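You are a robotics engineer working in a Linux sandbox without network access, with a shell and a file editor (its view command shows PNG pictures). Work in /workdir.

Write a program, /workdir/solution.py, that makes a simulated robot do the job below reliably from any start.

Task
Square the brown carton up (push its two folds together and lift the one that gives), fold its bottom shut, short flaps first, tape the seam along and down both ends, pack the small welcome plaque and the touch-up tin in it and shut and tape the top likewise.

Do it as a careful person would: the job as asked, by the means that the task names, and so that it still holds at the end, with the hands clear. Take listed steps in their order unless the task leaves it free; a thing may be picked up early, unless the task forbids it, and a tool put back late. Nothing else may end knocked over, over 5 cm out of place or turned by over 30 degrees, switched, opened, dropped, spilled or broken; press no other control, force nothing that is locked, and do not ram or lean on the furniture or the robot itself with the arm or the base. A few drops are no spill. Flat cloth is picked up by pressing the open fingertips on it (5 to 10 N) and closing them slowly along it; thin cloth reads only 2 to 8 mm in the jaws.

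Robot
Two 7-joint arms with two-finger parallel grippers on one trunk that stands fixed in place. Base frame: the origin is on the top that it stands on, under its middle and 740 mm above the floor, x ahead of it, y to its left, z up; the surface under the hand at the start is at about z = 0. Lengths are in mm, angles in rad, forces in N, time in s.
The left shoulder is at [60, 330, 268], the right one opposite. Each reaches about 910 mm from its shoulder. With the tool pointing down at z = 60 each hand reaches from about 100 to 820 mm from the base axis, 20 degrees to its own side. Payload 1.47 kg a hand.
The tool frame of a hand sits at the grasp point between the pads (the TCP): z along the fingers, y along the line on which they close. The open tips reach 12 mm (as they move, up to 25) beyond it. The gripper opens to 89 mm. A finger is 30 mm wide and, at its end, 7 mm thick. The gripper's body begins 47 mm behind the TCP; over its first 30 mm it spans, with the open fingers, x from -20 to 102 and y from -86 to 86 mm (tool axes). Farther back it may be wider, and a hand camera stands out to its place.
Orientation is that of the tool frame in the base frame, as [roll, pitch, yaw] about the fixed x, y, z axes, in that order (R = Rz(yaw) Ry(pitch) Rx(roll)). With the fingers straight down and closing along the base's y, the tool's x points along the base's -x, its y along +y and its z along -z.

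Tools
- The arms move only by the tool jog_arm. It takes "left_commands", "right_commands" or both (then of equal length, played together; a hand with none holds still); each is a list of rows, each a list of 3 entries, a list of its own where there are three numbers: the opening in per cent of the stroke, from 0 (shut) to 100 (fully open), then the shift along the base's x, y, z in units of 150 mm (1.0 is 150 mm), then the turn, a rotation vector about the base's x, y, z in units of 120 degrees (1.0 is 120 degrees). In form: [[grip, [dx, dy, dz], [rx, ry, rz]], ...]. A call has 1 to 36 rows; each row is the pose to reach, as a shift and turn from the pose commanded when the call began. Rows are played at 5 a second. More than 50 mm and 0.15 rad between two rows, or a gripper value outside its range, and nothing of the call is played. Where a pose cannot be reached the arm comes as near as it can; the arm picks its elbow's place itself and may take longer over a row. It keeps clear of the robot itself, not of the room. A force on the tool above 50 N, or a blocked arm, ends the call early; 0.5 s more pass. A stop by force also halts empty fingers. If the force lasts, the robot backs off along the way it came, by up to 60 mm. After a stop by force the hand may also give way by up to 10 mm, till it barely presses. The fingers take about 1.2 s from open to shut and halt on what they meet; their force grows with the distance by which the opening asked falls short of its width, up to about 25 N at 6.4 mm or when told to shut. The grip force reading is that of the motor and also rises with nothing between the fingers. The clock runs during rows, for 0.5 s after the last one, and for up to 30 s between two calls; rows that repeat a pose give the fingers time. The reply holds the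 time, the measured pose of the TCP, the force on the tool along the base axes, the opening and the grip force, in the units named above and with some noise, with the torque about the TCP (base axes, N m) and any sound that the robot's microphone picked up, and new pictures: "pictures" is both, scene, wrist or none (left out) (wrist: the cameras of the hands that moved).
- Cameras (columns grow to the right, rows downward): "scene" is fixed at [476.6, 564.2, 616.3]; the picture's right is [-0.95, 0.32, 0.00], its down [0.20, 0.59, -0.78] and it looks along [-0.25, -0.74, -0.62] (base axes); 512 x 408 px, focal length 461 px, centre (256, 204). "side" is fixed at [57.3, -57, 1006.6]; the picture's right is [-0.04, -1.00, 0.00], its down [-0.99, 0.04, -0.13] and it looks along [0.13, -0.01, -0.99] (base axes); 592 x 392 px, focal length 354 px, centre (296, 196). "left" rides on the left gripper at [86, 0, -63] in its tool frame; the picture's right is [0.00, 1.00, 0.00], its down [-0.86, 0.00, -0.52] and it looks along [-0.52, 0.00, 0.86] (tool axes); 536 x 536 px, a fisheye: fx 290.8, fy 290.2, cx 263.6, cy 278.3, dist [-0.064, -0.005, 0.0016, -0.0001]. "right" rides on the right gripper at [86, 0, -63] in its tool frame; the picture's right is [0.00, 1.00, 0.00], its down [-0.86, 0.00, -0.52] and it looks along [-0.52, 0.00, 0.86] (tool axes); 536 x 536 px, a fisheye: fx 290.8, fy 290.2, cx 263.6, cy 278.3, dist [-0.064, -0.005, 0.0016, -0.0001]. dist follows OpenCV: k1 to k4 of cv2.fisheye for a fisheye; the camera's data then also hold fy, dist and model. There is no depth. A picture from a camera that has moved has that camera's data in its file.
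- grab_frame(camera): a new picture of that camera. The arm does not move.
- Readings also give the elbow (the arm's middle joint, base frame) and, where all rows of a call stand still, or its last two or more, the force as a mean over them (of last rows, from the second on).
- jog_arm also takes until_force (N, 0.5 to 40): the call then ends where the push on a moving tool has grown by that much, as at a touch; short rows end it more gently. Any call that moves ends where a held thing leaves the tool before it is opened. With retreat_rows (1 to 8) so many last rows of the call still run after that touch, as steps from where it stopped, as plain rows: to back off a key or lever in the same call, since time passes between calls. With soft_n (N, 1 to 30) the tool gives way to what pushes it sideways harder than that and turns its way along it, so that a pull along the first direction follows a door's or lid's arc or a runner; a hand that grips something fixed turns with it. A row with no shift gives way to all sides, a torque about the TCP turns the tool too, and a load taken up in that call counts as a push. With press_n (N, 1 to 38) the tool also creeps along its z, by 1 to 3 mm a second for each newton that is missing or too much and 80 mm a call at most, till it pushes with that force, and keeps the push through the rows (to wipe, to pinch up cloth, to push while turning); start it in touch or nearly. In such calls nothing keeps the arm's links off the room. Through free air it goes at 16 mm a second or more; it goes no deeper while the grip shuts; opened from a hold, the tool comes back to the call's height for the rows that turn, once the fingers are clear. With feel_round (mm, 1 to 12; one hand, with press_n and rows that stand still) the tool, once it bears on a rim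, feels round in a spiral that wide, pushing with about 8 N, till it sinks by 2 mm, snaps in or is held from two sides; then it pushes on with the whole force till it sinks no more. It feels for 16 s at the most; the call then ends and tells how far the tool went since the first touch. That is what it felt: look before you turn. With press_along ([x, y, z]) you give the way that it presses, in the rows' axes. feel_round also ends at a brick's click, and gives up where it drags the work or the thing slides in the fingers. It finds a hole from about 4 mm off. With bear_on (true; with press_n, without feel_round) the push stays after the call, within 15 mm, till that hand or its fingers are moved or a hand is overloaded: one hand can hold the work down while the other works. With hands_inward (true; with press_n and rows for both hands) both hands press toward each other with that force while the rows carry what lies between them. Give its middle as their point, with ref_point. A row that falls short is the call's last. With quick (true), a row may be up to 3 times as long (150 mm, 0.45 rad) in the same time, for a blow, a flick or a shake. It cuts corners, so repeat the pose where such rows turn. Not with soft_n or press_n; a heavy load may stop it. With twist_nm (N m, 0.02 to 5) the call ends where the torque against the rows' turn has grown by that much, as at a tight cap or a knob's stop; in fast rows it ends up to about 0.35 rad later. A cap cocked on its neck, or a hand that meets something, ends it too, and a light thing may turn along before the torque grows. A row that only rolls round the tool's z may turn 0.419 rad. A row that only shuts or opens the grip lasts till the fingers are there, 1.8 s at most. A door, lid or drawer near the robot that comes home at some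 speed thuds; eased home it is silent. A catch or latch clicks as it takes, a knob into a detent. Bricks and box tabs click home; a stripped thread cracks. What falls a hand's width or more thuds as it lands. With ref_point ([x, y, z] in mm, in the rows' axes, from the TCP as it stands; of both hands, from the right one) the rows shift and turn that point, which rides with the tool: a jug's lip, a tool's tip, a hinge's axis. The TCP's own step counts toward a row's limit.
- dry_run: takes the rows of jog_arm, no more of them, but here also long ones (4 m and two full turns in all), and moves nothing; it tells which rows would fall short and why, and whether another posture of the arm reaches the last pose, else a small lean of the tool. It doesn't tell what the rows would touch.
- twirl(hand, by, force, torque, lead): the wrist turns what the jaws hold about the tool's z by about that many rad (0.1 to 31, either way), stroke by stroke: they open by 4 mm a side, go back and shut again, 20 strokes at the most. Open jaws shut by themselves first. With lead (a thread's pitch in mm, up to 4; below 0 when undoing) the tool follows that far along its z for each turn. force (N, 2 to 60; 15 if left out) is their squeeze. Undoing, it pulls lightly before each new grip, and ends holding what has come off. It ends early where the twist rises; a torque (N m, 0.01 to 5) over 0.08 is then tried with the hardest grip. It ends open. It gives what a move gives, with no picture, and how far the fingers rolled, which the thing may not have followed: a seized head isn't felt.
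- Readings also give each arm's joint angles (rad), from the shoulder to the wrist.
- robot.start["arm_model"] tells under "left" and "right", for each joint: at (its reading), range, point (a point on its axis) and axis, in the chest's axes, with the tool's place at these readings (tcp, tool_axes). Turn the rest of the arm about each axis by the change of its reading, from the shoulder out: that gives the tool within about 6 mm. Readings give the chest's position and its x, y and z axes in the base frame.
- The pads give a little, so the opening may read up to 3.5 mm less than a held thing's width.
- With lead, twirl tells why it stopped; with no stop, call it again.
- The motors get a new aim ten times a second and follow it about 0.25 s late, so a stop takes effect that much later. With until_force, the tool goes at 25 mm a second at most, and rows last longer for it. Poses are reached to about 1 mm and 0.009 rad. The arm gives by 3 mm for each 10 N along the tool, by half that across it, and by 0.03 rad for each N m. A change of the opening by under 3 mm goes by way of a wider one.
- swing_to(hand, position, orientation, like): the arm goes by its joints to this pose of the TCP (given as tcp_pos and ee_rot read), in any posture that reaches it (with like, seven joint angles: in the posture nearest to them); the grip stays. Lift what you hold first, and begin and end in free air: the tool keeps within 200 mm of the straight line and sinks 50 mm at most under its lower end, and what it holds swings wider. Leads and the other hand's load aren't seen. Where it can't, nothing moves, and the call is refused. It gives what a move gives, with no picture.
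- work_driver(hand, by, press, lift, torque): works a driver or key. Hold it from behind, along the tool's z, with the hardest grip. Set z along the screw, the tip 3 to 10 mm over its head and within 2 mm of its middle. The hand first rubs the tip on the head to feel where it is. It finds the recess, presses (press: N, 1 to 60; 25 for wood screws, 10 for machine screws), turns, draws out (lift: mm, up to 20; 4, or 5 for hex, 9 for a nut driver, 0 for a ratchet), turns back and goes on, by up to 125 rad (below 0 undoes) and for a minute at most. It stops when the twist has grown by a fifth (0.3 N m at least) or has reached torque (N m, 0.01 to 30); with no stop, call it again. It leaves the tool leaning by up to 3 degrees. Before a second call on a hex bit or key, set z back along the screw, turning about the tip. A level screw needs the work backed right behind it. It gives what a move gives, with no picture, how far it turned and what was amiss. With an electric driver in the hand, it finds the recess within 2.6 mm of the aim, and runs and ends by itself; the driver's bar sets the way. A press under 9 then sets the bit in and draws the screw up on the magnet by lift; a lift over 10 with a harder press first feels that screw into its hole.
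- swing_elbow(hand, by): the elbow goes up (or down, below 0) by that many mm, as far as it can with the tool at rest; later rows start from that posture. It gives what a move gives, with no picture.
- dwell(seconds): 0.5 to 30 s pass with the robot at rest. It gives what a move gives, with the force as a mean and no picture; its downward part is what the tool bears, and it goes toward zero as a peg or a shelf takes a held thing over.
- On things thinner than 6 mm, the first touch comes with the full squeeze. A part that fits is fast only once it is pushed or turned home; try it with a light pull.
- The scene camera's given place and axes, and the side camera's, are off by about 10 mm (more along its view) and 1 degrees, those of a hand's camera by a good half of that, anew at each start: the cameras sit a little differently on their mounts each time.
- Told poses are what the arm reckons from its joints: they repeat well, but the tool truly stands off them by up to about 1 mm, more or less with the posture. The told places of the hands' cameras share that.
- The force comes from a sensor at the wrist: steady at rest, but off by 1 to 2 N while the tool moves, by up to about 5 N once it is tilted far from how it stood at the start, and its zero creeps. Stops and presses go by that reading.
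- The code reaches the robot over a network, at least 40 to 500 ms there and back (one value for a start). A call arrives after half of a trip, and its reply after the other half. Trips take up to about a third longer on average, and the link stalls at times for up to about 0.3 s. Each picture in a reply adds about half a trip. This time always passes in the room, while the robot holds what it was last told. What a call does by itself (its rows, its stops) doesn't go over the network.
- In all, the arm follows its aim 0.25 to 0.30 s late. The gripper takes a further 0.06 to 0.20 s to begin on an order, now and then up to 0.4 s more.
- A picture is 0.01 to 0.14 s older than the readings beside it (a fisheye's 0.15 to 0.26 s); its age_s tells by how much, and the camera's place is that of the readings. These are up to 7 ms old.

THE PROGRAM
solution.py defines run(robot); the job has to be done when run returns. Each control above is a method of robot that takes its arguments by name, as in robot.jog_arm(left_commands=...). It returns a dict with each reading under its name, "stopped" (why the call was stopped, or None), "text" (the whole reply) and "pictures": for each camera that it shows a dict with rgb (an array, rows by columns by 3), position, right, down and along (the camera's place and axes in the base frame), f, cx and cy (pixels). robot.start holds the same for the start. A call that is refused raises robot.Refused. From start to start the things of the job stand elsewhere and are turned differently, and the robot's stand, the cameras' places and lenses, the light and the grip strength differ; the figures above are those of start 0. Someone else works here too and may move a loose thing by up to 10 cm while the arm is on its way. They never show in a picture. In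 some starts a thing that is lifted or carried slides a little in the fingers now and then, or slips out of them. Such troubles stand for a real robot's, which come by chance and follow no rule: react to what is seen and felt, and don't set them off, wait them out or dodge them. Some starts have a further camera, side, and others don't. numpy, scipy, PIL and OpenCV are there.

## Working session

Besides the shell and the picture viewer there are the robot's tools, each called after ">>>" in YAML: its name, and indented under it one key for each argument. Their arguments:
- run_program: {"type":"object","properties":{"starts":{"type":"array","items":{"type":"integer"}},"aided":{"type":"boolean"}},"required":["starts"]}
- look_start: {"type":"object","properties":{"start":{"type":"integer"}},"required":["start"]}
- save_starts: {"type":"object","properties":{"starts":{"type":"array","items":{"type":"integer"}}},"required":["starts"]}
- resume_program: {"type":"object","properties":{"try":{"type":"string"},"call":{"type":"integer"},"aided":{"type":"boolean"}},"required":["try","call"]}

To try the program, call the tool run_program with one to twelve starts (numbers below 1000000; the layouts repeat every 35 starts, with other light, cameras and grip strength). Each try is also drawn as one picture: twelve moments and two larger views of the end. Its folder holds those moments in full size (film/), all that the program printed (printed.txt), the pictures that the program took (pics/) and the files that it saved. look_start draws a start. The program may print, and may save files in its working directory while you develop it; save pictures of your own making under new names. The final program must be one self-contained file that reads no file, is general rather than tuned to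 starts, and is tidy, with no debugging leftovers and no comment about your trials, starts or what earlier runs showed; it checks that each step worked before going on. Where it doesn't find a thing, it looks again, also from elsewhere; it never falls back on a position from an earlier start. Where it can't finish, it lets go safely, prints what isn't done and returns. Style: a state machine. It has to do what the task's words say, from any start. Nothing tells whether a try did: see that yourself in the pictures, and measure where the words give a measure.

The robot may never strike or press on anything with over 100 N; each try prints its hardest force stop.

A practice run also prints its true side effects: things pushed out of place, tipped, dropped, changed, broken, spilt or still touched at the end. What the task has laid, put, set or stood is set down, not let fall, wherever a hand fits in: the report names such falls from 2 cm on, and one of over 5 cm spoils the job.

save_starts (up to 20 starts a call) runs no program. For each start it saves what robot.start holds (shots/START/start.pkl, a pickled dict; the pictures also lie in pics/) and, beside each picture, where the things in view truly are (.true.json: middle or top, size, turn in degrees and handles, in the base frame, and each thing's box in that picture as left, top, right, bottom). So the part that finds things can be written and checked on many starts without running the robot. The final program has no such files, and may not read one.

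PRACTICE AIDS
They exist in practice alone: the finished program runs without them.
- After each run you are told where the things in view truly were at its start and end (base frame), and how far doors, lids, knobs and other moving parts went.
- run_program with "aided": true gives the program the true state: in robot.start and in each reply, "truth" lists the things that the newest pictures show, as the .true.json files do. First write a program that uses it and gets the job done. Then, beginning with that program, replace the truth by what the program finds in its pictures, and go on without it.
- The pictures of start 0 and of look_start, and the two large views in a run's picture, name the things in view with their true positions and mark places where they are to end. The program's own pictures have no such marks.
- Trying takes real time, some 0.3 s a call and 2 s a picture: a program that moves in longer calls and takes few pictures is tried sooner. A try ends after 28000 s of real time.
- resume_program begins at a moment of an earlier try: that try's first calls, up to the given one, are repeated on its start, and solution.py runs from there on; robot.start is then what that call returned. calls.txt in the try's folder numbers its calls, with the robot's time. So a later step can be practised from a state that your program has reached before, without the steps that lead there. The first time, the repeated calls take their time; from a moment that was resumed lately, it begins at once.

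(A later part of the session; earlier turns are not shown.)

```bash
cd /workdir && cat src/10_geometry.py src/20_arms.py
```

```text
import contextlib
import itertools
import re

import cv2
import numpy as np
from scipy import ndimage, optimize
from scipy.spatial.transform import Rotation

X, Y, Z = np.eye(3)
HANDS = LEFT, RIGHT = "left", "right"
SIDE = {LEFT: 1, RIGHT: -1}
OTHER = {LEFT: RIGHT, RIGHT: LEFT}


class Trouble(Exception):
    """A step did not work."""


class NoWay(Trouble):
    """An arm cannot get somewhere."""


def need(condition, complaint):
    if not condition:
        raise Trouble(complaint)


# ---------------------------------------------------------------- geometry

def vec(*values):
    return np.array(values, float)


def norm(v):
    return np.linalg.norm(v, axis=-1)


def unit(v):
    v = np.asarray(v, float)
    return v / norm(v)[..., None]


def sind(degrees):
    return np.sin(np.radians(degrees))


def cosd(degrees):
    return np.cos(np.radians(degrees))


def wrap(degrees, period=360):
    return (degrees + period / 2) % period - period / 2


def turn(axis, degrees):
    return Rotation.from_rotvec(unit(axis) * np.radians(degrees)).as_matrix()


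def rotvec(matrix):
    return Rotation.from_matrix(matrix).as_rotvec()


def axes(z, x):
    """The orientation with this z whose x lies as near to the given x as it can."""
    z = unit(z)
    x = unit(np.asarray(x, float) - z * np.dot(x, z))
    return np.column_stack([x, np.cross(z, x), z])


class Pose:
    """A rigid placement; `a @ b` chains placements, `a.at(points)` maps points."""

    def __init__(self, p=(0, 0, 0), R=np.eye(3)):
        self.p, self.R = np.array(p, float), np.array(R, float)

    @staticmethod
    def flat(x, y, yaw=0.0, z=0.0):
        return Pose((x, y, z), turn(Z, yaw))

    @property
    def yaw(self):
        return np.degrees(np.arctan2(self.R[1, 0], self.R[0, 0]))

    def __matmul__(self, other):
        return Pose(self.at(other.p), self.R @ other.R)

    def at(self, points):
        return np.asarray(points, float) @ self.R.T + self.p

    def inverse(self):
        return Pose(-self.R.T @ self.p, self.R.T)

    def shifted(self, by):
        return Pose(self.p + by, self.R)

    def turned(self, R, about):
        return Pose(about + R @ (self.p - about), R @ self.R)

    def gap(self, other):
        return norm(other.p - self.p), norm(rotvec(other.R @ self.R.T))

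    def toward(self, other, share):
        part = Rotation.from_rotvec(share * rotvec(other.R @ self.R.T)).as_matrix()
        return Pose(self.p + share * (other.p - self.p), part @ self.R)


def line(start, end, step=35.0, step_turn=0.13):
    """Poses after `start` up to `end`, no farther apart than the steps."""
    way, angle = start.gap(end)
    count = int(max(1, np.ceil(way / step), np.ceil(angle / step_turn)))
    return [start.toward(end, k / count) for k in range(1, count + 1)]


def placed(R, local, where):
    """The pose of orientation R that brings its own point `local` to `where`."""
    return Pose(np.asarray(where, float) - R @ np.asarray(local, float), R)


# ---------------------------------------------------------------- the arms' shape and reach

LOW = vec(-3.054, -2.024, -3.054, -0.052, -3.054, -1.658, -3.054)
HIGH = vec(3.054, 2.059, 3.054, 3.159, 3.054, 3.106, 3.054)
# The postures in which steps begin: upper arm and wrist not flipped, so that the ways between them are short.
USUAL = vec(-2.5, -1.75, -1.8, 1.0, -1.8, 0.4, -2.85), vec(2.5, 1.4, 1.8, 3.1, 1.8, 2.6, 2.85)
LINKS = ((0, 0, 268), (-90, 0, 0), (90, 0, 293), (90, 52.5, 0),
         (90, 77.5, 342.5), (90, 0, 0), (-90, 76, 247))      # twist, length, offset
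# Balls that cover an arm: link, centre in that link's frame, radius.
BALLS = np.array([
    (0, 0, 0, -45, 58), (0, 0, 45, -10, 58), (1, 0, -20, 85, 55), (1, 0, -85, 65, 58),
    (1, 0, -150, 15, 56), (2, 5, 0, -85, 52), (2, 40, 0, -20, 58), (2, 52, -45, 0, 52),
    (3, 10, -10, 75, 52), (3, 50, -60, 55, 55), (3, 77, -115, 10, 52),
    (4, 0, 0, -175, 48), (4, 0, 15, -120, 48), (4, 0, 55, -70, 42), (4, 0, 65, 0, 48),
    (5, 0, 0, 0, 48), (5, 40, 0, 0, 52), (6, 0, 0, -250, 44), (6, 0, 0, -205, 44),
    (6, 0, 0, -160, 46), (6, 0, 22, -115, 40), (6, 0, -22, -115, 40), (6, 0, 26, -70, 34),
    (6, 0, -26, -70, 34), (6, -42, 0, -98, 27), (6, 52, 0, -103, 16), (6, 88, 0, -78, 22),
    (6, 0, 0, -20, 22), (6, 0, 0, 8, 17)], float)
JAW_BALLS = np.array([(0, 66, -62, 22), (0, -66, -62, 22), (0, 50, -25, 18), (0, -50, -25, 18),
                      (0, 48, -3, 15), (0, -48, -3, 15)], float)
CAMERA = Pose((86, 0, -63), turn(Y, -31.1))     # z: its view; x: up in its picture


def joint_signs(hand):
    """The left arm is the mirror image of the right one."""
    return vec(-SIDE[hand], 1, -SIDE[hand], -1, -SIDE[hand], 1, -SIDE[hand])


def link_frames(hand, q):
    """Origins (n, 7, 3) and axes (n, 7, 3, 3) of the links; the last is the tool."""
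    angles = np.atleast_2d(q) * joint_signs(hand) + vec(0, 0, 0, np.pi, 0, 0, 0)
    count = len(angles)
    origins, frames = np.empty((count, 7, 3)), np.empty((count, 7, 3, 3))
    p = np.tile(vec(60, 330 * SIDE[hand], 0), (count, 1))
    x, y, z = (np.tile(axis, (count, 1)) for axis in (X, Y, Z))
    cosines, sines = np.cos(angles), np.sin(angles)
    for k, (twist, length, offset) in enumerate(LINKS):
        if twist:
            y, z = (z, -y) if twist > 0 else (-z, y)
        p = p + length * x + offset * z
        c, s = cosines[:, k, None], sines[:, k, None]
        x, y = c * x + s * y, c * y - s * x
        origins[:, k] = p
        frames[:, k, :, 0], frames[:, k, :, 1], frames[:, k, :, 2] = x, y, z
    return origins, frames


def tool_pose(hand, q):
    origins, frames = link_frames(hand, q)
    return Pose(origins[0, 6], frames[0, 6])


def reach(hand, pose, q, rounds=6, ease=0.0):
    """Moves each posture in q to the tool pose; gives them and which got there."""
    q = np.atleast_2d(q).astype(float)
    for k in range(rounds + 1):
        origins, frames = link_frames(hand, q)
        error = np.hstack([(pose.p - origins[:, 6]) / 300,
                           rotvec(pose.R @ frames[:, 6].transpose(0, 2, 1))])
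        there = norm(error) < 2e-3
        if k == rounds or (there.all() and not ease):
            return q, there
        spin = frames[..., 2] * joint_signs(hand)[:, None]
        slope = np.concatenate([np.cross(spin, origins[:, 6:] - origins) / 300, spin], 2)
        jacobian = slope.transpose(0, 2, 1)
        inverse = slope @ np.linalg.inv(jacobian @ slope + 1e-3 * np.eye(6))
        step = inverse @ error[..., None]
        if ease and k < rounds - 5:
            strain = ((2 * q - HIGH - LOW) / (HIGH - LOW)) ** 5
            step -= ease * (np.eye(7) - inverse @ jacobian) @ strain[..., None]
        step = step[..., 0]
        step *= np.minimum(1, 0.5 / (np.abs(step).max(1, keepdims=True) + 1e-9))
        q = np.clip(q + step, LOW, HIGH)


def joint_room(q):
    return np.minimum(q - LOW, HIGH - q).min(-1)


def poise(hand, q):
    """How far the elbow is over the tool and the tool from being upturned: below zero, swing_to
    takes another posture than the one that is asked."""
    origins, frames = link_frames(hand, q)
    return np.column_stack([origins[:, 3, 2] - origins[:, 6, 2] - 20, 55 - 200 * frames[:, 6, 2, 2]])


def arm_balls(hand, q, extra):
    """Centres (n, m, 3), radii and links of an arm's balls with `extra` ones on its tool."""
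    balls = np.vstack([BALLS, np.column_stack([np.full(len(extra), 6), extra])])
    links = balls[:, 0].astype(int)
    if hand == "left":
        balls[np.isin(links, (0, 2, 4)), 2] *= -1
        balls[np.isin(links, (1, 3, 5)), 3] *= -1
    origins, frames = link_frames(hand, q)
    centres = origins[:, links] + np.einsum("nmij,mj->nmi", frames[:, links], balls[:, 1:4])
    return centres, balls[:, 4], links


class Block:
    """A box to keep clear of, between two corners in the frame `pose`."""

    def __init__(self, corner, opposite, pose=Pose()):
        corner, opposite = vec(*corner), vec(*opposite)
        self.to_local = (pose @ Pose((corner + opposite) / 2)).inverse()
        self.half = np.abs(opposite - corner) / 2

    def distance(self, points):
        over = np.abs(self.to_local.at(points)) - self.half
        return norm(np.maximum(over, 0)) + np.minimum(over.max(-1), 0)


MAST = [Block((-110, -32, 0), (65, 32, 118)), Block((-130, -70, 720), (45, 70, 900))]


def post_distance(points, x, y, height, radius):
    above = np.maximum(points[..., 2] - height, 0)
    return np.sqrt((points[..., 0] - x) ** 2 + (points[..., 1] - y) ** 2 + above ** 2) - radius


def ball_gaps(centres, radii, other_centres, other_radii):
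    apart = norm(centres[:, :, None] - other_centres[:, None])
    return (apart - radii[:, None] - other_radii).min((1, 2))


class Space:
    """The free space of one arm: what it carries, the other arm and the room."""

    def __init__(self, hand, extra, other, blocks):
        self.hand, self.extra, self.other, self.blocks = hand, extra, other, blocks

    def gaps(self, q):
        """For each posture, the gaps to the table, to the arm itself and to each obstacle."""
        centres, radii, links = arm_balls(self.hand, q, self.extra)
        side, number, far = SIDE[self.hand], np.arange(len(links)), links >= 4
        table = (centres[..., 2] - radii - 20 * (radii > 39))[:, links > 1].min(1)
        itself = (post_distance(centres[:, far], 60, 330 * side, 200, 58) - np.maximum(radii[far], 35)).min(1)
        for outer, inner, slack in ((number >= 13, links <= 1, 15), (number >= len(BALLS), links <= 3, 0),
                                    (links == 6, links <= 3, 15)):
            itself = np.minimum(itself, slack + ball_gaps(centres[:, outer], radii[outer],
                                                          centres[:, inner], radii[inner]))
        distances = [post_distance(centres, 0, 0, 1200, 28), post_distance(centres, 0, 0, 30, 52),
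                     post_distance(centres, 60, -330 * side, 200, 58)]
        distances += [block.distance(centres) for block in MAST + self.blocks]
        gaps = [table, itself] + [(distance - radii)[:, links > 0].min(1) for distance in distances]
        if self.other is not None:
            gaps.append(ball_gaps(centres[:, links > 1], radii[links > 1], *self.other))
        return np.column_stack(gaps)

    def clearance(self, q, border=None):
        """The least gap in each posture; past the y of `border` is the other arm's room."""
        gaps = self.gaps(q)
        least = np.minimum(gaps[:, 0] + 35, gaps[:, 1:].min(1))
        if border is None:
            return least
        centres, radii, _ = arm_balls(self.hand, q, self.extra)
        return np.minimum(least, 2 * (SIDE[self.hand] * (centres[..., 1] - border) - radii).min(1))

    def postures(self, poses, now, seeds, beside=None):
        """(merit, posture) at the first pose from which the arm follows them all, best first.
        `beside` has the poses that the other hand goes through meanwhile."""
        random = np.random.default_rng(0)
        q = np.vstack([now, now + random.normal(0, 0.5, (seeds // 4, 7)), random.uniform(*USUAL, (seeds, 7))])
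        q, there = reach(self.hand, poses[0], np.clip(q, *USUAL), rounds=25, ease=0.08)
        first = q = q[there & (np.clip(q, *USUAL) == q).all(1)]
        if not len(q):
            return []
        room, clear, haste = joint_room(q), self.clearance(q), np.zeros(len(q))
        borders = [(a.p[1] + b.p[1]) / 2 for a, b in zip(poses, beside or ())] or [-2000 * SIDE[self.hand]] * len(poses)
        for k in range(1, len(poses)):
            way = line(poses[k - 1], poses[k], 25, 0.12)
            for pose, border in zip(way, np.linspace(borders[k - 1], borders[k], len(way) + 1)[1:]):
                moved, there = reach(self.hand, pose, q)
                haste = np.maximum(haste, np.abs(moved - q).max(1))
                q = moved
                room = np.where(there, np.minimum(room, joint_room(q)), -1)
                clear = np.minimum(clear, self.clearance(q, border))
        merit = (4 * np.minimum(room, 0.4) + np.minimum(clear, 45) / 20 - 3 * np.maximum(haste - 0.2, 0)
                 - 0.15 * norm(first - now) - 0.1 * norm(first[:, [2, 4]])
                 + np.minimum(poise(self.hand, first)[:, 0] - 40, 0) / 50)
        usable = (room > 0.06) & (clear > 0) & (haste < 0.7)
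        self.report = [(round(room[k], 2), round(clear[k]), round(haste[k], 2)) for k in np.argsort(-merit)[:2]]  # DEV
        return [(merit[k], first[k]) for k in np.argsort(-merit) if usable[k]]

    def raised(self, q):
        """Postures like q with the tool lifted, or drawn back and lifted."""
        pose = tool_pose(self.hand, q)
        tries = [reach(self.hand, pose.shifted(up * Z - back * pose.R[:, 2]), q, 12)
                 for up, back in ((70, 0), (50, 50), (160, 20))]
        return [moved[0] for moved, there in tries if there[0]]

    def between(self, a, b, share=0.5, detour=0, noise=0):
        """A posture between a and b whose tool is between theirs in height, reach and tilt, too."""
        weights, middle = vec(1 - share, share), a + share * (b - a)
        origins, frames = link_frames(self.hand, [a, b, middle])
        out, R = (origins[:, 6] - origins[:, 0]) * (1, 1, 0), frames[2, 6]
        p = origins[0, 0] * (1, 1, 0) + unit(out[2]) * (weights @ norm(out[:2])) + weights @ origins[:2, 6, 2] * Z
        up = R @ unit(weights @ frames[:2, 6, 2] + 1e-6)
        q, there = reach(self.hand, Pose(p + detour, turn(Z, 180) @ turn(up + Z, 180) @ R), middle + noise, 12)
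        return q[0] if there[0] else middle

    def stops(self, a, b, depth=3):
        """Postures after a up to b, so close that the tool neither soars nor sinks between them."""
        origins, frames = link_frames(self.hand, np.linspace(a, b, 9))
        tips, ups = origins[:, 6], frames[:, 6, 2]
        bow = tips - np.linspace(tips[0], tips[-1], 9)
        if not depth or (norm(bow).max() < 110 and -30 < bow[:, 2].min() and bow[:, 2].max() < 60
                         and norm(ups - np.linspace(ups[0], ups[-1], 9)).max() < 0.45):
            return [b]
        middle = self.between(a, b)
        return self.stops(a, middle, depth - 1) + self.stops(middle, b, depth - 1)

    def way(self, start, end, random):
        """Postures that lead from start to end by straight, free stretches; or None."""
        def margins(q):
            gaps = self.gaps(q)
            return np.hstack([gaps - vec(80, 45, 45, *[30] * (gaps.shape[1] - 4), 55), poise(self.hand, q)])

        given = margins([start, end]) - 2

        def free(a, b):
            stops = [a] + self.stops(a, b)
            q = np.vstack([np.linspace(c, d, int(np.abs(d - c).max() / 0.06) + 2) for c, d in zip(stops, stops[1:])])
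            eased = np.minimum(given[0] + 40 * norm(q - start)[:, None], given[1] + 40 * norm(q - end)[:, None])
            return (margins(q) >= np.minimum(eased, 0)).all()

        def shortened(path):
            short = [start]
            while path:
                k = next(k for k in range(len(path) - 1, -1, -1) if k == 0 or free(short[-1], path[k]))
                short += self.stops(short[-1], path[k])
                path = path[k + 1:]
            return short

        def effort(path):
            highest = link_frames(self.hand, path)[0][:, 6, 2].max()
            return norm(np.diff(path, axis=0)).sum() + 0.3 * len(path) + highest / 100

        if free(start, end):
            return self.stops(start, end)
        trees, found = ([[start]], [[end]]), []
        aims = self.raised(start) + self.raised(end)
        for attempt in range(500):
            if len(found) > 3 or (found and attempt > 60):
                break
            if attempt < len(aims):
                aim = aims[attempt]
            else:
                aim = self.between(start, end, random.random(), random.normal((0, 0, 60), 60 + attempt / 3),
                                   random.normal(0, 0.2 + attempt / 300, 7))
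                if (margins(aim) < 0).any() or (np.clip(aim, *USUAL) != aim).any():
                    continue
            joined = []
            for tree in trees:
                nearest = sorted(tree, key=lambda path: norm(path[-1] - aim) + 0.3 * len(path))[:2]
                path = next((path for path in nearest if free(path[-1], aim)), None)
                if path is not None:
                    tree.append(path + [aim])
                    joined.append(path)
            if len(joined) == 2:
                found.append(shortened(joined[0][1:] + [aim] + joined[1][::-1]))
        return min(found, key=effort)[1:] if found else None
```

```bash
cd /workdir && cat src/30_rig.py src/40_view.py
```

```text
# ---------------------------------------------------------------- moving the robot

class Rig:
    """The robot's controls in terms of poses, with what has to be kept clear of."""

    def __init__(self, robot):
        self.robot, self.reply = robot, robot.start
        self.aim = {hand: self.pose(hand) for hand in HANDS}
        self.grip = {hand: min(100.0, self.width(hand) / 0.888) for hand in HANDS}
        self.load = {hand: np.zeros((0, 4)) for hand in HANDS}
        self.mounts = {hand: np.zeros(6) for hand in HANDS}
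        self.blocks = {}
        self.sounds = []
        self.random = np.random.default_rng(1)

    def note(self, reply):
        self.reply = reply
        for told in reply["text"].splitlines():
            if told.startswith("heard:"):
                self.sounds += [sound.strip() for sound in told[6:].split(",")]

    def pose(self, hand):
        R = Rotation.from_euler("xyz", self.reply[hand + "_ee_rot"]).as_matrix()
        return Pose(self.reply[hand + "_tcp_pos"], R)

    def joints(self, hand):
        return vec(*self.reply[hand + "_joint angles"])

    def width(self, hand):
        return self.reply[hand + "_gripper_width"]

    def force(self, hand):
        return vec(*self.reply.get(hand + "_mean force", self.reply[hand + "_force"]))

    def picture(self, camera):
        balls = [POSTS]
        for hand in HANDS:
            centres, radii, _ = arm_balls(hand, self.joints(hand), self.tool_balls(hand))
            balls.append(np.delete(np.column_stack([centres[0], radii]), [len(BALLS) - 2, len(BALLS) - 1], 0))
        return View(self.robot.grab_frame(camera=camera)["pictures"][camera], self.mounts[camera], np.vstack(balls))

    def look(self, *hands):
        self.rest()
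        return [self.picture(hand) for hand in hands]

    def look_from(self, poses):
        self.travel_both({hand: [pose] for hand, pose in poses.items()})
        return self.look(*poses)

    def tool_balls(self, hand):
        jaws = JAW_BALLS * vec(1, 0.3 + 0.007 * self.grip[hand], 1, 1)
        return np.vstack([jaws, self.load[hand]])

    def space(self, hand, ignore=(), alone=False):
        other = OTHER[hand]
        centres, radii, _ = arm_balls(other, self.joints(other), self.tool_balls(other))
        blocks = [block for name, some in self.blocks.items() if name not in ignore for block in some]
        return Space(hand, self.tool_balls(hand), None if alone else (centres, radii), blocks)

    def merely_let_go(self):
        """Whether the last call ended only because an empty hand left what it was touching."""
        return any(f"({hand} hand): the held thing left" in self.reply["text"] and not len(self.load[hand])
                   for hand in HANDS)

    def jog(self, paths, **options):
        """One call with a row for each pose; tells whether the hands got to the last."""
        starts = dict(self.aim)
        rows = {hand + "_commands": [[float(self.grip[hand]), ((pose.p - starts[hand].p) / 150).tolist(),
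                                      (rotvec(pose.R @ starts[hand].R.T) / np.radians(120)).tolist()]
                                     for pose in path] for hand, path in paths.items()}
        self.note(self.robot.jog_arm(**rows, **options))
        self.aim.update({hand: path[-1] for hand, path in paths.items()})
        astray = [hand for hand in HANDS if self.reply["stopped"]
                  or np.any(np.array(self.aim[hand].gap(self.pose(hand))) > (16, 0.12))]
        for hand in astray:
            self.aim[hand] = now = self.pose(hand)
            if hand in paths and "on the row's line" in self.reply["text"]:
                way = [pose for a, b in zip([starts[hand]] + paths[hand], paths[hand])
                       for pose in line(a, b, 0.3, 0.003)]
                self.aim[hand] = min(way, key=lambda pose: np.dot(pose.gap(now), (1, 20)))
        return not astray

    def play(self, paths, grips=None, **options):
        """Plays equally long lists of poses, one a hand; tells whether they ran to their end."""
        self.grip.update(grips or {})
        while all(paths.values()):
            lead = max(len(line(self.aim[hand], path[0], 45, 0.145)) for hand, path in paths.items())
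            paths = {hand: [self.aim[hand].toward(path[0], k / lead) for k in range(1, lead)] + path
                     for hand, path in paths.items()}
            played = 36
            if not self.jog({hand: path[:played] for hand, path in paths.items()}, **options):
                if not self.merely_let_go():
                    return False
                row = re.search(r"in row (\d+)", self.reply["text"])
                played = int(row[1]) - 1 if row else min(36, *map(len, paths.values())) - 1
            paths = {hand: path[played:] for hand, path in paths.items()}
        return True

    def move(self, hand, *poses, step=35.0, grip=None, **options):
        """One hand goes straight from pose to pose."""
        path = [self.aim[hand]]
        for pose in poses:
            path += line(path[-1], pose, step)
        return self.play({hand: path[1:]}, None if grip is None else {hand: grip}, **options)

    def move_both(self, poses, step=35.0, grips=None, **options):
        count = max(len(line(self.aim[hand], pose, step)) for hand, pose in poses.items())
        return self.play({hand: [self.aim[hand].toward(pose, k / count) for k in range(1, count + 1)]
                          for hand, pose in poses.items()}, grips, **options)

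    def shift(self, hand, by, **options):
        return self.move(hand, self.aim[hand].shifted(by), **options)

    def set_grip(self, hand, opening):
        self.play({hand: [self.aim[hand]]}, {hand: opening})

    def set_grips(self, left, right):
        if (left, right) != (self.grip[LEFT], self.grip[RIGHT]):
            self.move_both(self.aim, grips={LEFT: left, RIGHT: right})

    def bear(self, hand, along, force, zero, farthest=14):
        """Edges on until the hand pushes with this force; tells whether it does."""
        gone = 0
        for _ in range(10):
            lack = force + (self.force(hand) - zero) @ along
            if abs(lack) < 0.15 * force:
                return True
            step = np.clip(lack / 3, -5, 5)
            gone += step
            if gone > farthest:
                break
            self.shift(hand, step * along, step=2.5)
        return False

    def rest(self, seconds=0.5):
        self.note(self.robot.dwell(seconds=seconds))

    def swing(self, hand, q):
        """Goes straight in the joints to posture q; tells whether the arm took that posture.
        With the tool upturned or over the elbow, swing_to would choose another one: rows go there."""
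        start = self.joints(hand)  # DEV
        pose, elbow = tool_pose(hand, q), link_frames(hand, q)[0][0, 3]
        if pose.R[2, 2] < 0.275 and pose.p[2] < elbow[2] - 20:
            with contextlib.suppress(self.robot.Refused):
                self.note(self.robot.swing_to(hand=hand, position=pose.p.tolist(), like=q.tolist(),
                                              orientation=Rotation.from_matrix(pose.R).as_euler("xyz").tolist()))
                self.aim[hand] = pose
                if self.reply["stopped"]:
                    self.aim = {either: self.pose(either) for either in HANDS}
                    need(self.merely_let_go(), f"the {hand} arm was stopped on its way")
        if self.aim[hand] is not pose:
            log("ROWS", hand, start, q)  # DEV
            rest = [tool_pose(hand, posture) for posture in np.linspace(self.joints(hand), q, 7)[1:]]
            need(self.move(hand, *rest) or not self.reply["stopped"], f"the {hand} arm was stopped on its way")
        log("DEVIATES", hand, start, q, self.joints(hand)) if np.abs(self.joints(hand) - q).max() > 0.15 else 0  # DEV
        return np.abs(self.joints(hand) - q).max() < 0.3

    def reaches(self, hand, course, ignore):
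        return bool(self.space(hand, ignore, alone=True).postures(course, self.joints(hand), 50))

    def travel(self, hand, *courses, ignore=(), alone=False, beside=None):
        """Goes by a free way to the first pose of one of the courses, in a posture that suits
        its later poses. Earlier courses are preferred. Gives the number of the one taken."""
        along, space, now = self.space(hand, ignore, alone), self.space(hand), self.joints(hand)
        if len(courses[0]) == 1 and np.all(np.array(self.aim[hand].gap(courses[0][0])) < (12, 0.05)):
            return 0
        for seeds in (40 + 60 // len(courses), 240):
            choices = []
            for number, course in enumerate(courses):
                found = [(merit - 0.04 * number, number, q) for merit, q in along.postures(course, now, seeds, beside)]
                choices += [choice for choice in found if space.clearance(choice[2])[0] > -5][:3]
                if choices and max(choice[0] for choice in choices) > 3.4 - 0.06 * number:
                    break
            for _, number, q in sorted(choices, key=lambda choice: -choice[0])[:6]:
                way = space.way(self.joints(hand), q, self.random)
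                if way and all(self.swing(hand, stop) for stop in way):
                    return number
        raise NoWay(f"the {hand} arm finds no way to {courses[0][0].p.round()}")

    def travel_both(self, courses, ignore=()):
        """Each hand goes to the first pose of its course; one that finds no way lets the other go first."""
        def go(hand):
            self.travel(hand, courses[hand], ignore=ignore, alone=True, beside=courses.get(OTHER[hand]))

        first, *second = courses
        try:
            go(first)
        except NoWay:
            second.append(first)
        for hand in second:
            go(hand)


# ---------------------------------------------------------------- pictures

POSTS = np.array([(0, 0, z, 30) for z in range(120, 700, 35)] + [(0, 0, 25, 58), (0, 0, 70, 45)]
                 + [(x, 0, 90, 42) for x in (-80, -40, 0, 40)]
                 + [(60, y, z, 66 - z / 15) for y in (-330, 330) for z in range(0, 200, 40)], float)
MOUNT_DOUBT = vec(6, 6, 6, 0.01, 0.01, 0.01)        # how far a hand camera may sit off its told place


class View:
    """A hand camera's picture, with the balls of the robot that stand in it."""

    def __init__(self, picture, mount, balls):
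        rgb = np.asarray(picture["rgb"], np.float32)
        self.mount, self.light = mount, np.log(cv2.GaussianBlur(rgb, (0, 0), 0.7) + 6)
        self.told = Pose(picture["position"], np.column_stack([picture[k] for k in ("right", "down", "along")]))
        self.centre, self.focal = vec(picture["cx"], picture["cy"]), vec(picture["f"], picture["fy"])
        self.bend = np.append(picture["dist"][::-1], 1)
        self.balls = balls[norm(balls[:, :3] - self.told.p) > balls[:, 3] + 15]

    @property
    def pose(self):
        return self.told @ Pose(self.mount[:3], Rotation.from_rotvec(self.mount[3:]).as_matrix())

    def pixels(self, points):
        local = self.pose.inverse().at(points)
        aside = norm(local[..., :2]) + 1e-9
        angle = np.minimum(np.arctan2(aside, local[..., 2]), 1.6)
        return self.centre + self.focal * local[..., :2] * (angle * np.polyval(self.bend, angle ** 2) / aside)[..., None]

    def holds(self, pixels):
        size = vec(*self.light.shape[1::-1])
        return (np.abs(pixels - size / 2) < size / 2 - 4).all(-1) & (norm((pixels - self.centre) / self.focal) < 0.98)

    def sees(self, points):
        rays, centres = points - self.pose.p, self.balls[:, :3] - self.pose.p
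        nearest = np.clip(unit(rays) @ centres.T, 0, norm(rays)[..., None])
        miss = norm(centres) ** 2 - 2 * nearest * (unit(rays) @ centres.T) + nearest ** 2
        return self.holds(self.pixels(points)) & (miss > self.balls[:, 3] ** 2).all(-1)

    def tint(self, colour, pixels):
        """How strongly these pixels show a colour, given as weights of log red, green and blue."""
        return ndimage.map_coordinates(self.light @ colour, np.moveaxis(pixels, -1, 0)[::-1], order=1, mode="nearest")


def cuboid(corner, opposite):
    return np.stack(np.meshgrid(*zip(corner, opposite)), -1).reshape(-1, 3).astype(float)


def disc(x, y, z, radius):
    return np.array([(x + radius * cosd(a), y + radius * sind(a), z) for a in range(0, 360, 15)])


def bounds(parts):
    return np.vstack(parts).min(0), np.vstack(parts).max(0)


class Figure:
    """A thing as it shows: convex parts of one colour. Its values are x, y, yaw and those that
    `build` makes the parts from; `doubt` tells how far off each may be."""

    def __init__(self, colour, build, pose=Pose(), values=(), doubt=()):
        self.colour, self.build = colour, build
        self.values, self.doubt = vec(*pose.p[:2], pose.yaw, *values), vec(40, 40, 15, *doubt)
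        self.match = self.seen = 0.0

    def placement(self, values):
        return Pose.flat(*values[:3])

    @property
    def pose(self):
        return self.placement(self.values)

    def corners(self, values):
        return self.placement(values).at(np.vstack(self.build(*values[3:])))

    def outline(self, view):
        """Visible points of the outline as weights of the corners, and their normals in the picture,
        a pixel long or, close by, as long as a mm and a half."""
        corners = self.corners(self.values)
        rays = (corners - view.pose.p) @ axes(corners.mean(0) - view.pose.p, view.pose.R[:, 0])
        flat = (300 * rays[:, :2] / np.maximum(rays[:, 2:], 1)).astype(np.float32)
        firsts = np.cumsum([0] + [len(part) for part in self.build(*self.values[3:])])
        rims = [first + cv2.convexHull(flat[first:last], returnPoints=False)[:, 0]
                for first, last in zip(firsts, firsts[1:])]
        weights, tangents, pick = [], [], np.eye(len(corners))
        for rim in rims:
            for a, b in zip(rim, np.roll(rim, -1)):
                count = int(norm(flat[b] - flat[a]) / 6 + 0.8)
                for share in (np.arange(count) + 0.5) / max(count, 1):
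                    weight = pick[a] + share * (pick[b] - pick[a])
                    x, y, depth = weight @ rays
                    beside = 300 * vec(x, y) / depth + 3 * unit(flat[b] - flat[a])[::-1] * (1, -1)
                    if all(cv2.pointPolygonTest(flat[other], beside, True) < -2 for other in rims):
                        weights.append(weight)
                        tangents.append(unit(corners[b] - corners[a]))
        weights = np.reshape(weights, (-1, len(corners)))
        points = weights @ corners
        shown = view.sees(points)
        ahead = view.pixels(points + np.reshape(tangents, (-1, 3))) - view.pixels(points)
        normals = unit(ahead)[:, ::-1] * (1, -1) * np.maximum(1, 450 / norm(points - view.pose.p))[:, None]
        return weights[shown], normals[shown]


class HeldFigure(Figure):
    """A thing between the fingers. Its values are how far it has slid along the pads and turned in them."""

    def __init__(self, colour, build, grasp):
        super().__init__(colour, build)
        self.tool, self.grasp, self.doubt = Pose(), grasp, vec(15, 15, 20)

    def placement(self, values):
        return self.tool @ Pose((values[0], 0, values[1]), turn(Y, values[2])) @ self.grasp.inverse()


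def find_edges(view, colour, pixels, normals, span):
    """How far along each normal the colour ends, and whether it does."""
    steps = np.arange(-span - 4, span + 4.1, 0.25)
    probes = pixels[:, None] + steps[:, None] * normals[:, None]
    fall = -14 * ndimage.gaussian_filter1d(view.tint(colour, probes), 4, order=1) * view.holds(probes)
    peak = (fall == ndimage.maximum_filter1d(fall, 9)) & (fall > 0.25) & (np.abs(steps) <= span)
    best = (peak * np.minimum(fall, 0.7) * np.exp(-0.7 * (steps / span) ** 2)).argmax(1)
    return steps[best], peak.any(1)


def fit(figures, views, spans=(18, 10, 6, 4), mounts=()):
    """Moves the figures' outlines onto the edges in the views, correcting these camera mounts too."""
    unknowns = [(figure.values, figure.values.copy(), figure.doubt) for figure in figures]
    unknowns += [(mount, np.zeros(6), MOUNT_DOUBT) for mount in mounts]

    def outline_pixels():
        corners = {figure: figure.corners(figure.values) for figure in figures}
        return [view.pixels(weights @ corners[figure]) for figure, view, weights, _ in outlines]

    for span in spans:
        outlines = [(figure, view, *figure.outline(view)) for figure in figures for view in views]
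        pixels = outline_pixels()
        offsets, found = map(np.concatenate, zip(*[find_edges(view, figure.colour, some, normals, span)
                                                   for (figure, view, _, normals), some in zip(outlines, pixels)]))
        pixels, normals, slopes = np.vstack(pixels), np.vstack([outline[3] for outline in outlines]), []
        for values, _, doubt in unknowns:
            for nudge in np.diag(doubt / 100):
                values += nudge
                slopes.append(100 * ((np.vstack(outline_pixels()) - pixels) * normals).sum(1) / norm(normals) ** 2)
                values -= nudge
        slopes, left = np.array(slopes), offsets
        strain = np.concatenate([(values - expected) / doubt for values, expected, doubt in unknowns])
        for scale in np.geomspace(span, span / 5, 6):
            trust = 0.3 * found / (1 + (left / scale) ** 2)
            step = np.linalg.solve(slopes * trust @ slopes.T + np.eye(len(slopes)), slopes * trust @ offsets - strain)
            left = offsets - step @ slopes
        for values, _, doubt in unknowns:
            values += step[:len(values)] * doubt
            step = step[len(values):]
    for figure in figures:
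        own = np.concatenate([np.full(len(weights), other is figure) for other, _, weights, _ in outlines])
        figure.seen = own.sum()
        figure.match = (own & found & (np.abs(left) < 2)).sum() / max(own.sum(), 1)


CELL = 4
GROUND = np.stack(np.meshgrid(np.arange(-360, 700, CELL), np.arange(-780, 780, CELL), [0], indexing="ij"), -1)[:, :, 0]


def search(figure, views, yaws, taken, count=5):
    """The likeliest poses of a low thing, from the views laid over each other on its top's level."""
    parts = figure.build(*figure.values[3:])
    points = GROUND + np.vstack(parts)[:, 2].max() * Z
    shown = sights = np.zeros(points.shape[:2])
    for view in views:
        seen, tint = view.sees(points), view.tint(figure.colour, view.pixels(points))
        if seen.any():
            shown, sights = shown + seen * np.clip(tint - np.median(tint[seen]), 0, 1), sights + seen
    shown, seen = np.float32(shown / (sights + 0.5)), np.float32(sights > 0)
    half, scores = int(norm(np.vstack(parts)[:, :2]).max() / CELL) + 8, []
    for yaw in yaws:
        inside = np.zeros((2 * half + 1,) * 2, np.float32)
        for part in parts:
            cells = np.round((part @ turn(Z, yaw).T)[:, 1::-1] / CELL + half).astype(np.int32)
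            cv2.fillConvexPoly(inside, cv2.convexHull(cells), 1)
        around = np.float32(np.abs(ndimage.distance_transform_edt(1 - inside) - 3.5) < 2)
        inner, outer = (cv2.filter2D(shown, -1, mask) / np.maximum(cv2.filter2D(seen, -1, mask), 0.7 * mask.sum())
                        for mask in (inside, around))
        scores.append(inner - outer)
    best, poses = np.max(scores, 0), []
    for block in taken:
        best[block.distance(GROUND) < 15] = 0
    for _ in range(count):
        cell = np.unravel_index(best.argmax(), best.shape)
        if best[cell] > 0.12:
            poses.append(Pose.flat(*GROUND[cell][:2], yaws[np.argmax([score[cell] for score in scores])]))
            poses[-1].score = best[cell]  # DEV
        best[norm(GROUND - GROUND[cell]) < 60] = 0
    return poses
```

```bash
cd /workdir && cat src/45_figures.py src/60_square.py src/61_turn.py
```

```text
# ---------------------------------------------------------------- how the things look
# Each colour is scaled so that the thing stands out from the table by about 1.

CARTON, PLAQUE, TIN, GUN = "carton", "plaque", "tin", "tape gun"
BROWN, RED, GREEN, DARK_GREEN = vec(2, 0, -2), vec(1.1, -1.6, 0.5), vec(-2.2, 3, -1.1), vec(-1.5, 2, -1)
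ORANGE, GREY = vec(1, 1.5, -2.5), vec(1, 1, 1) / 3


def flat_parts():
    """The flat carton about the middle of the wall it lies on; the fold at y = -290 gives."""
    return [np.vstack([cuboid((-135, 117, 0), (135, 117, 7)), cuboid((-137, -288, 4.5), (137, -288, 12))])]


def plaque_parts(floor=0):
    return [cuboid((-93, -25, floor + 3), (93, 25, floor + 19))]


def tin_parts(floor=0):
    """The dab of paint on the lid."""
    return [disc(0, 0, floor + 46, 9.2)]


def hub_parts():
    return [disc(129.5, 26.3, 52.7, 36.6)]


def gun_parts():
    """The handle and the reel's hub."""
    return [cuboid((-58, -9.5, 14), (65, 9, 42))] + hub_parts()


def tube_parts(angle):
    """The opened carton lying on its side, its end walls risen by this angle."""
    wall = cuboid((-135, -121, 0), (135, 121, 0))
    return [np.vstack([wall + (0, 85 * cosd(angle), 2), wall + (0, -85 * cosd(angle), 6 + 170 * sind(angle))])]


def box_figure(box, flaps):
    """The standing carton with its upper flaps (left, right, far, near) folded by about these angles."""
    def parts(*angles):
        built = [cuboid((-88.5, -123.5, 1), (88.5, 123.5, box.p[2] + 49))]
        for angle, hinge, half in zip(angles, ((0, 122, 46.5), (0, -122, 46.5), (87, 0, 50.5), (-87, 0, 50.5)),
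                                      (83, 83, 119, 119)):
            outward = unit(hinge * vec(1, 1, 0))
            along, normal = flap_axes(outward, angle)
            built.append(hinge + box.p[2] * Z + cuboid((0, -half, -1.5), (86, half, 1.5))
                         @ np.array([along, np.cross(Z, outward), normal]))
        return built

    return Figure(BROWN, parts, box, flaps, [4] * 4)


LOOKS = {CARTON: (BROWN, flat_parts, range(-90, 90, 5)), GUN: (RED, gun_parts, range(0, 360, 8)),
         PLAQUE: (DARK_GREEN, plaque_parts, range(0, 180, 8)), TIN: (GREEN, tin_parts, [0])}


def shows(figure, least=12):
    return figure.seen >= least and figure.match > 0.65


def recognise(name, pose, views):
    """The thing's figure fitted near this pose, or None."""
    figure = Figure(*LOOKS[name][:2], pose)
    fit([figure], views)
    return figure if shows(figure, 8 if name == TIN else 25) else None


def find(name, views, taken):
    """The thing's figure wherever it lies on the table outside the blocks, or None."""
    colour, parts, yaws = LOOKS[name]
    for pose in search(Figure(GREEN if name == PLAQUE else colour, parts), views, yaws, taken):
        figure = recognise(name, pose, views)
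        if figure and name == CARTON:
            turned = figure.pose @ Pose.flat(0, -170, 180)
            if slot_depth(turned, views) > slot_depth(figure.pose, views):
                figure = recognise(name, turned, views)
        if figure:
            return figure
    return None


def excess(colour, points, beside, views):
    """For each point, how much more of the colour it has than the places beside it; nan if unseen."""
    total = count = 0
    for view in views:
        trio = points + np.multiply.outer((0, 1, -1), beside)[:, None]
        seen, (here, *others) = view.sees(trio).all(0), view.tint(colour, view.pixels(trio))
        total, count = total + seen * (here - np.mean(others, 0)), count + seen
    return np.where(count, total / np.maximum(count, 1), np.nan)


def slot_depth(flat, views):
    """How dark the slots between the upper flaps are where this pose has them."""
    slots = vec(-120, -100, -80, -60, 60, 80, 100, 120)[:, None] * X
    return max(np.nansum(excess(-GREY, flat.at(slots + (0, y, 12)), 12 * flat.R[:, 1], views))
               for y in range(-55, -44, 2))


def tape_share(box, views, ys, zs):
    """The share of these places round the carton's seam that is seen to bear tape."""
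    places = box.at([(x, y, z) for x in (-9, 9) for y in ys for z in zs])
    tint = excess(ORANGE, places, 48 * box.R[:, 0], views)
    return (tint > 0.3).sum() / max(np.isfinite(tint).sum(), 1)


# ---------------------------------------------------------------- squaring the flat carton
# Written for a carton whose right fold gives; where the left one does, the hands swap roles.

def facing(flat):
    return 1 if cosd(flat.yaw) > 0 else -1


def squaring_place(flat):
    return Pose.flat(212, 22 * facing(flat), 90 - 90 * facing(flat))


def at_folds(flat, stop, lifter):
    """The poses of both hands, from those of the hand at the firm fold and the one that lifts."""
    if facing(flat) > 0:
        return {LEFT: flat @ stop, RIGHT: flat @ lifter}
    mirror = np.diag([-1, 1, 1])
    return {hand: flat @ Pose(mirror @ pose.p, mirror @ pose.R @ np.diag([1, -1, 1]))
            for hand, pose in ((RIGHT, stop), (LEFT, lifter))}


def paths(pairs):
    return {hand: [pair[hand] for pair in pairs] for hand in HANDS}


def drag_flat(rig, flat, goal, check):
    """Slides the flat carton under the fingertips of both hands."""
    def hands(pose, lift=0):
        return at_folds(pose, on_tips(turn(Y, 10) @ from_end(LEFT, 18), (35, 100, 1 + lift)),
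                        on_tips(turn(Y, 24) @ from_end(RIGHT, 18), (42, -65, 5.5 + lift)))

    goal = flat.toward(goal, 1 + 3.5 / max(flat.gap(goal) * vec(1, 80)))       # the card lags behind the fingers
    rig.set_grips(0, 0)
    rig.travel_both(paths([hands(flat, 80), hands(flat), hands(goal)]), [CARTON])
    check()
    need(rig.move_both(hands(flat, 18)) and rig.move_both(hands(flat), step=5)
         and rig.play(paths([hands(pose) for pose in line(flat, goal, 8, 0.04)])), "the flat carton is stuck")
    rig.move_both(hands(goal, 80))


def square_up(rig, flat, bias, check):
    """Pushes the folds together, lifts the one that gives and bends the creases past square.
    The lifting finger meets its fold `bias` higher than usual."""
    edge = vec(13, 44.4, 12)

    def stop(lean, height, y=120):
        pose = placed(turn(Y, 16) @ from_end(LEFT, lean), (-15, 0, 24.2), (26, y, 0))
        return pose.shifted((height - pose.at(SHUT_TIPS)[:, 2].min()) * Z)

    def lifter(y, z):
        return placed(turn(X, 20) @ turn(Y, 14) @ axes(-Z, X), edge, (30, y, z))

    def rising(angle):
        diagonal = vec(0, -240 - 170 * cosd(angle), 170 * sind(angle))
        diagonal -= unit(diagonal) * np.interp(angle, (2, 2.5, 12, 20, 30, 45, 90), (0, 15, 14, 8, 4, 1, -3))
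        _, y, z = turn(X, -np.interp(angle, (2, 12, 70, 104), (0, 2, 2, -0.5))) @ diagonal
        return at_folds(flat, stop(4 + 0.52 * max(0, angle - 40), stop_level), lifter(121 + y, lifter_level + z))

    def leaning(angle, lift=0):
        return lifter(-122 - 170 * cosd(angle), 170 * sind(angle) + np.interp(angle, (100, 140), (5, 8)) + lift)

    def squeeze():
        return (rig.force(LEFT) - rig.force(RIGHT))[1] / 2

    away = stop(37, 60, 290)
    course = [at_folds(flat, stop(4, 80, 134), lifter(-306, 80)), at_folds(flat, stop(4, 8, 134), lifter(-306, 12)),
              at_folds(flat, stop(4, 1), lifter(-240, 125)), at_folds(flat, stop(37, 1), leaning(100)),
              at_folds(flat, away, leaning(140))]
    stop_hand, lifting_hand = course[0]
    rig.set_grips(*[100 * (hand == lifting_hand) for hand in HANDS])
    rig.travel_both(paths(course), [CARTON])
    check()
    rig.move_both(course[1], step=20)
    rig.move_both(at_folds(flat, stop(4, -2.5, 134), lifter(-306, 0)), step=3)
    stop_level = rig.pose(stop_hand).at(SHUT_TIPS)[:, 2].min() + 0.7
    lifter_level = rig.pose(lifting_hand).at(edge)[2] + 2.1 + bias
    need(stop_level < 3.5, "a finger came down on the carton")
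    rig.move_both(at_folds(flat, stop(4, stop_level, 134), lifter(-306, lifter_level + 6)))
    slack = squeeze()
    rig.move_both(rising(2), step=4)
    for angles, least in (((2.1, 2.2, 2.3, 2.4, 2.5, 3, 3.5, 4, 5, 6), 4), (range(8, 21, 2), 2)):
        need(rig.play(paths([rising(angle) for angle in angles])) and squeeze() - slack > least,
             "a fold has slipped off its finger")
    need(rig.play(paths([rising(angle) for angle in range(23, 105, 3)])), "the carton does not open")
    rig.move_both(at_folds(flat, stop(37, 1, 124), leaning(107, -2)), step=3)
    rig.move_both(at_folds(flat, stop(37, 3, 135), leaning(107, -2)))
    rig.move_both(at_folds(flat, away, leaning(107, -2)))
    bends = [leaning(angle) for angle in range(107, 138, 3)]
    bends += [leaning(angle, np.interp(angle, (90, 125), (3, 0))) for angle in range(137, 84, -4)]
    rig.play(paths([at_folds(flat, away, pose) for pose in bends]))
    rig.move_both(at_folds(flat, away, bends[-1].shifted((0, -30, 60))))


# ---------------------------------------------------------------- turning the carton over
# A hold is (x, y, z, yaw, roll, lean, gap): the point between the hands and the carton's heading,
# how the hands are rolled about its length and lean on its ends, and their distance from those.

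BENCH = 245                     # how far ahead both hands can roll freely
ON_FLAPS = 137                  # height of the carton's middle while it stands on open flaps
SQUEEZE = -3


def holding(hand, hold):
    x, y, z, yaw, roll, lean, gap = hold
    R = turn(Y, roll) @ axes((0, -SIDE[hand] * cosd(lean), -sind(lean)), Z)
    return Pose.flat(x, y, yaw, z) @ placed(R, (0, 0, 23.2), SIDE[hand] * (124 + gap + 15 * abs(sind(lean))) * Y)


def carry(rig, holds, step, **options):
    way = []
    for start, end in zip(holds, holds[1:]):
        count = max(len(line(holding(hand, start), holding(hand, end), step, 0.1)) for hand in HANDS)
        way += list(np.linspace(start, end, count + 1)[1:])
    return rig.play({hand: [holding(hand, hold) for hold in way] for hand in HANDS}, **options)


def roll_carton(rig, places):
    """Takes the carton between the fingertips, carries it through these holds and lets go."""
    holds = [(*places[0], 42)] + [(*place, SQUEEZE) for place in places] + [(*places[-1], 25)]
    rig.set_grips(50, 50)
    rig.travel_both({hand: [holding(hand, hold) for hold in holds] for hand in HANDS}, [CARTON])
    before = rig.force(LEFT) - rig.force(RIGHT)
    held = carry(rig, holds[:2], 5, until_force=30) and (rig.force(LEFT) - rig.force(RIGHT) - before)[1] > 7
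    if not held:
        carry(rig, holds[1::-1], 5)
    need(held, "the hands do not feel the carton between them")
    need(carry(rig, holds[1:-2], 20) and carry(rig, holds[-3:-1], 8), "the carton was stopped on its way")
    carry(rig, holds[-2:], 5)


def stand_carton(rig, tube, side):
    """From lying on its side to standing bottom up; side 1: the bottom is the near end."""
    half, whole = ((270, -15), (315, -15)) if side > 0 else ((180, -3), (135, 10))
    roll_carton(rig, [(*tube.p, tube.yaw, 225, -15), (BENCH - 13 * side, 0, 175, 0, 225, -15),
                      (BENCH - 10 * side, 0, 190 - 10 * side, 0, *half), (BENCH, 0, 170, 0, *whole),
                      (BENCH, 0, ON_FLAPS, 0, *whole)])


def flip_carton(rig, box):
    """From bottom up to upright."""
    roll_carton(rig, [(*box.p[:2], 120, box.yaw, 235, -15), (BENCH, 0, 200, 0, 235, -15),
                      (BENCH + 10, 0, 220, 0, 190, -7.5), (BENCH + 10, 0, 220, 0, 145, 0),
                      (BENCH + 10, 0, 220, 0, 100, 7.5), (BENCH, 0, 200, 0, 55, 15),
                      (BENCH, 0, 100, 0, 55, 15), (BENCH, 0, 69, 0, 55, 15)])
```

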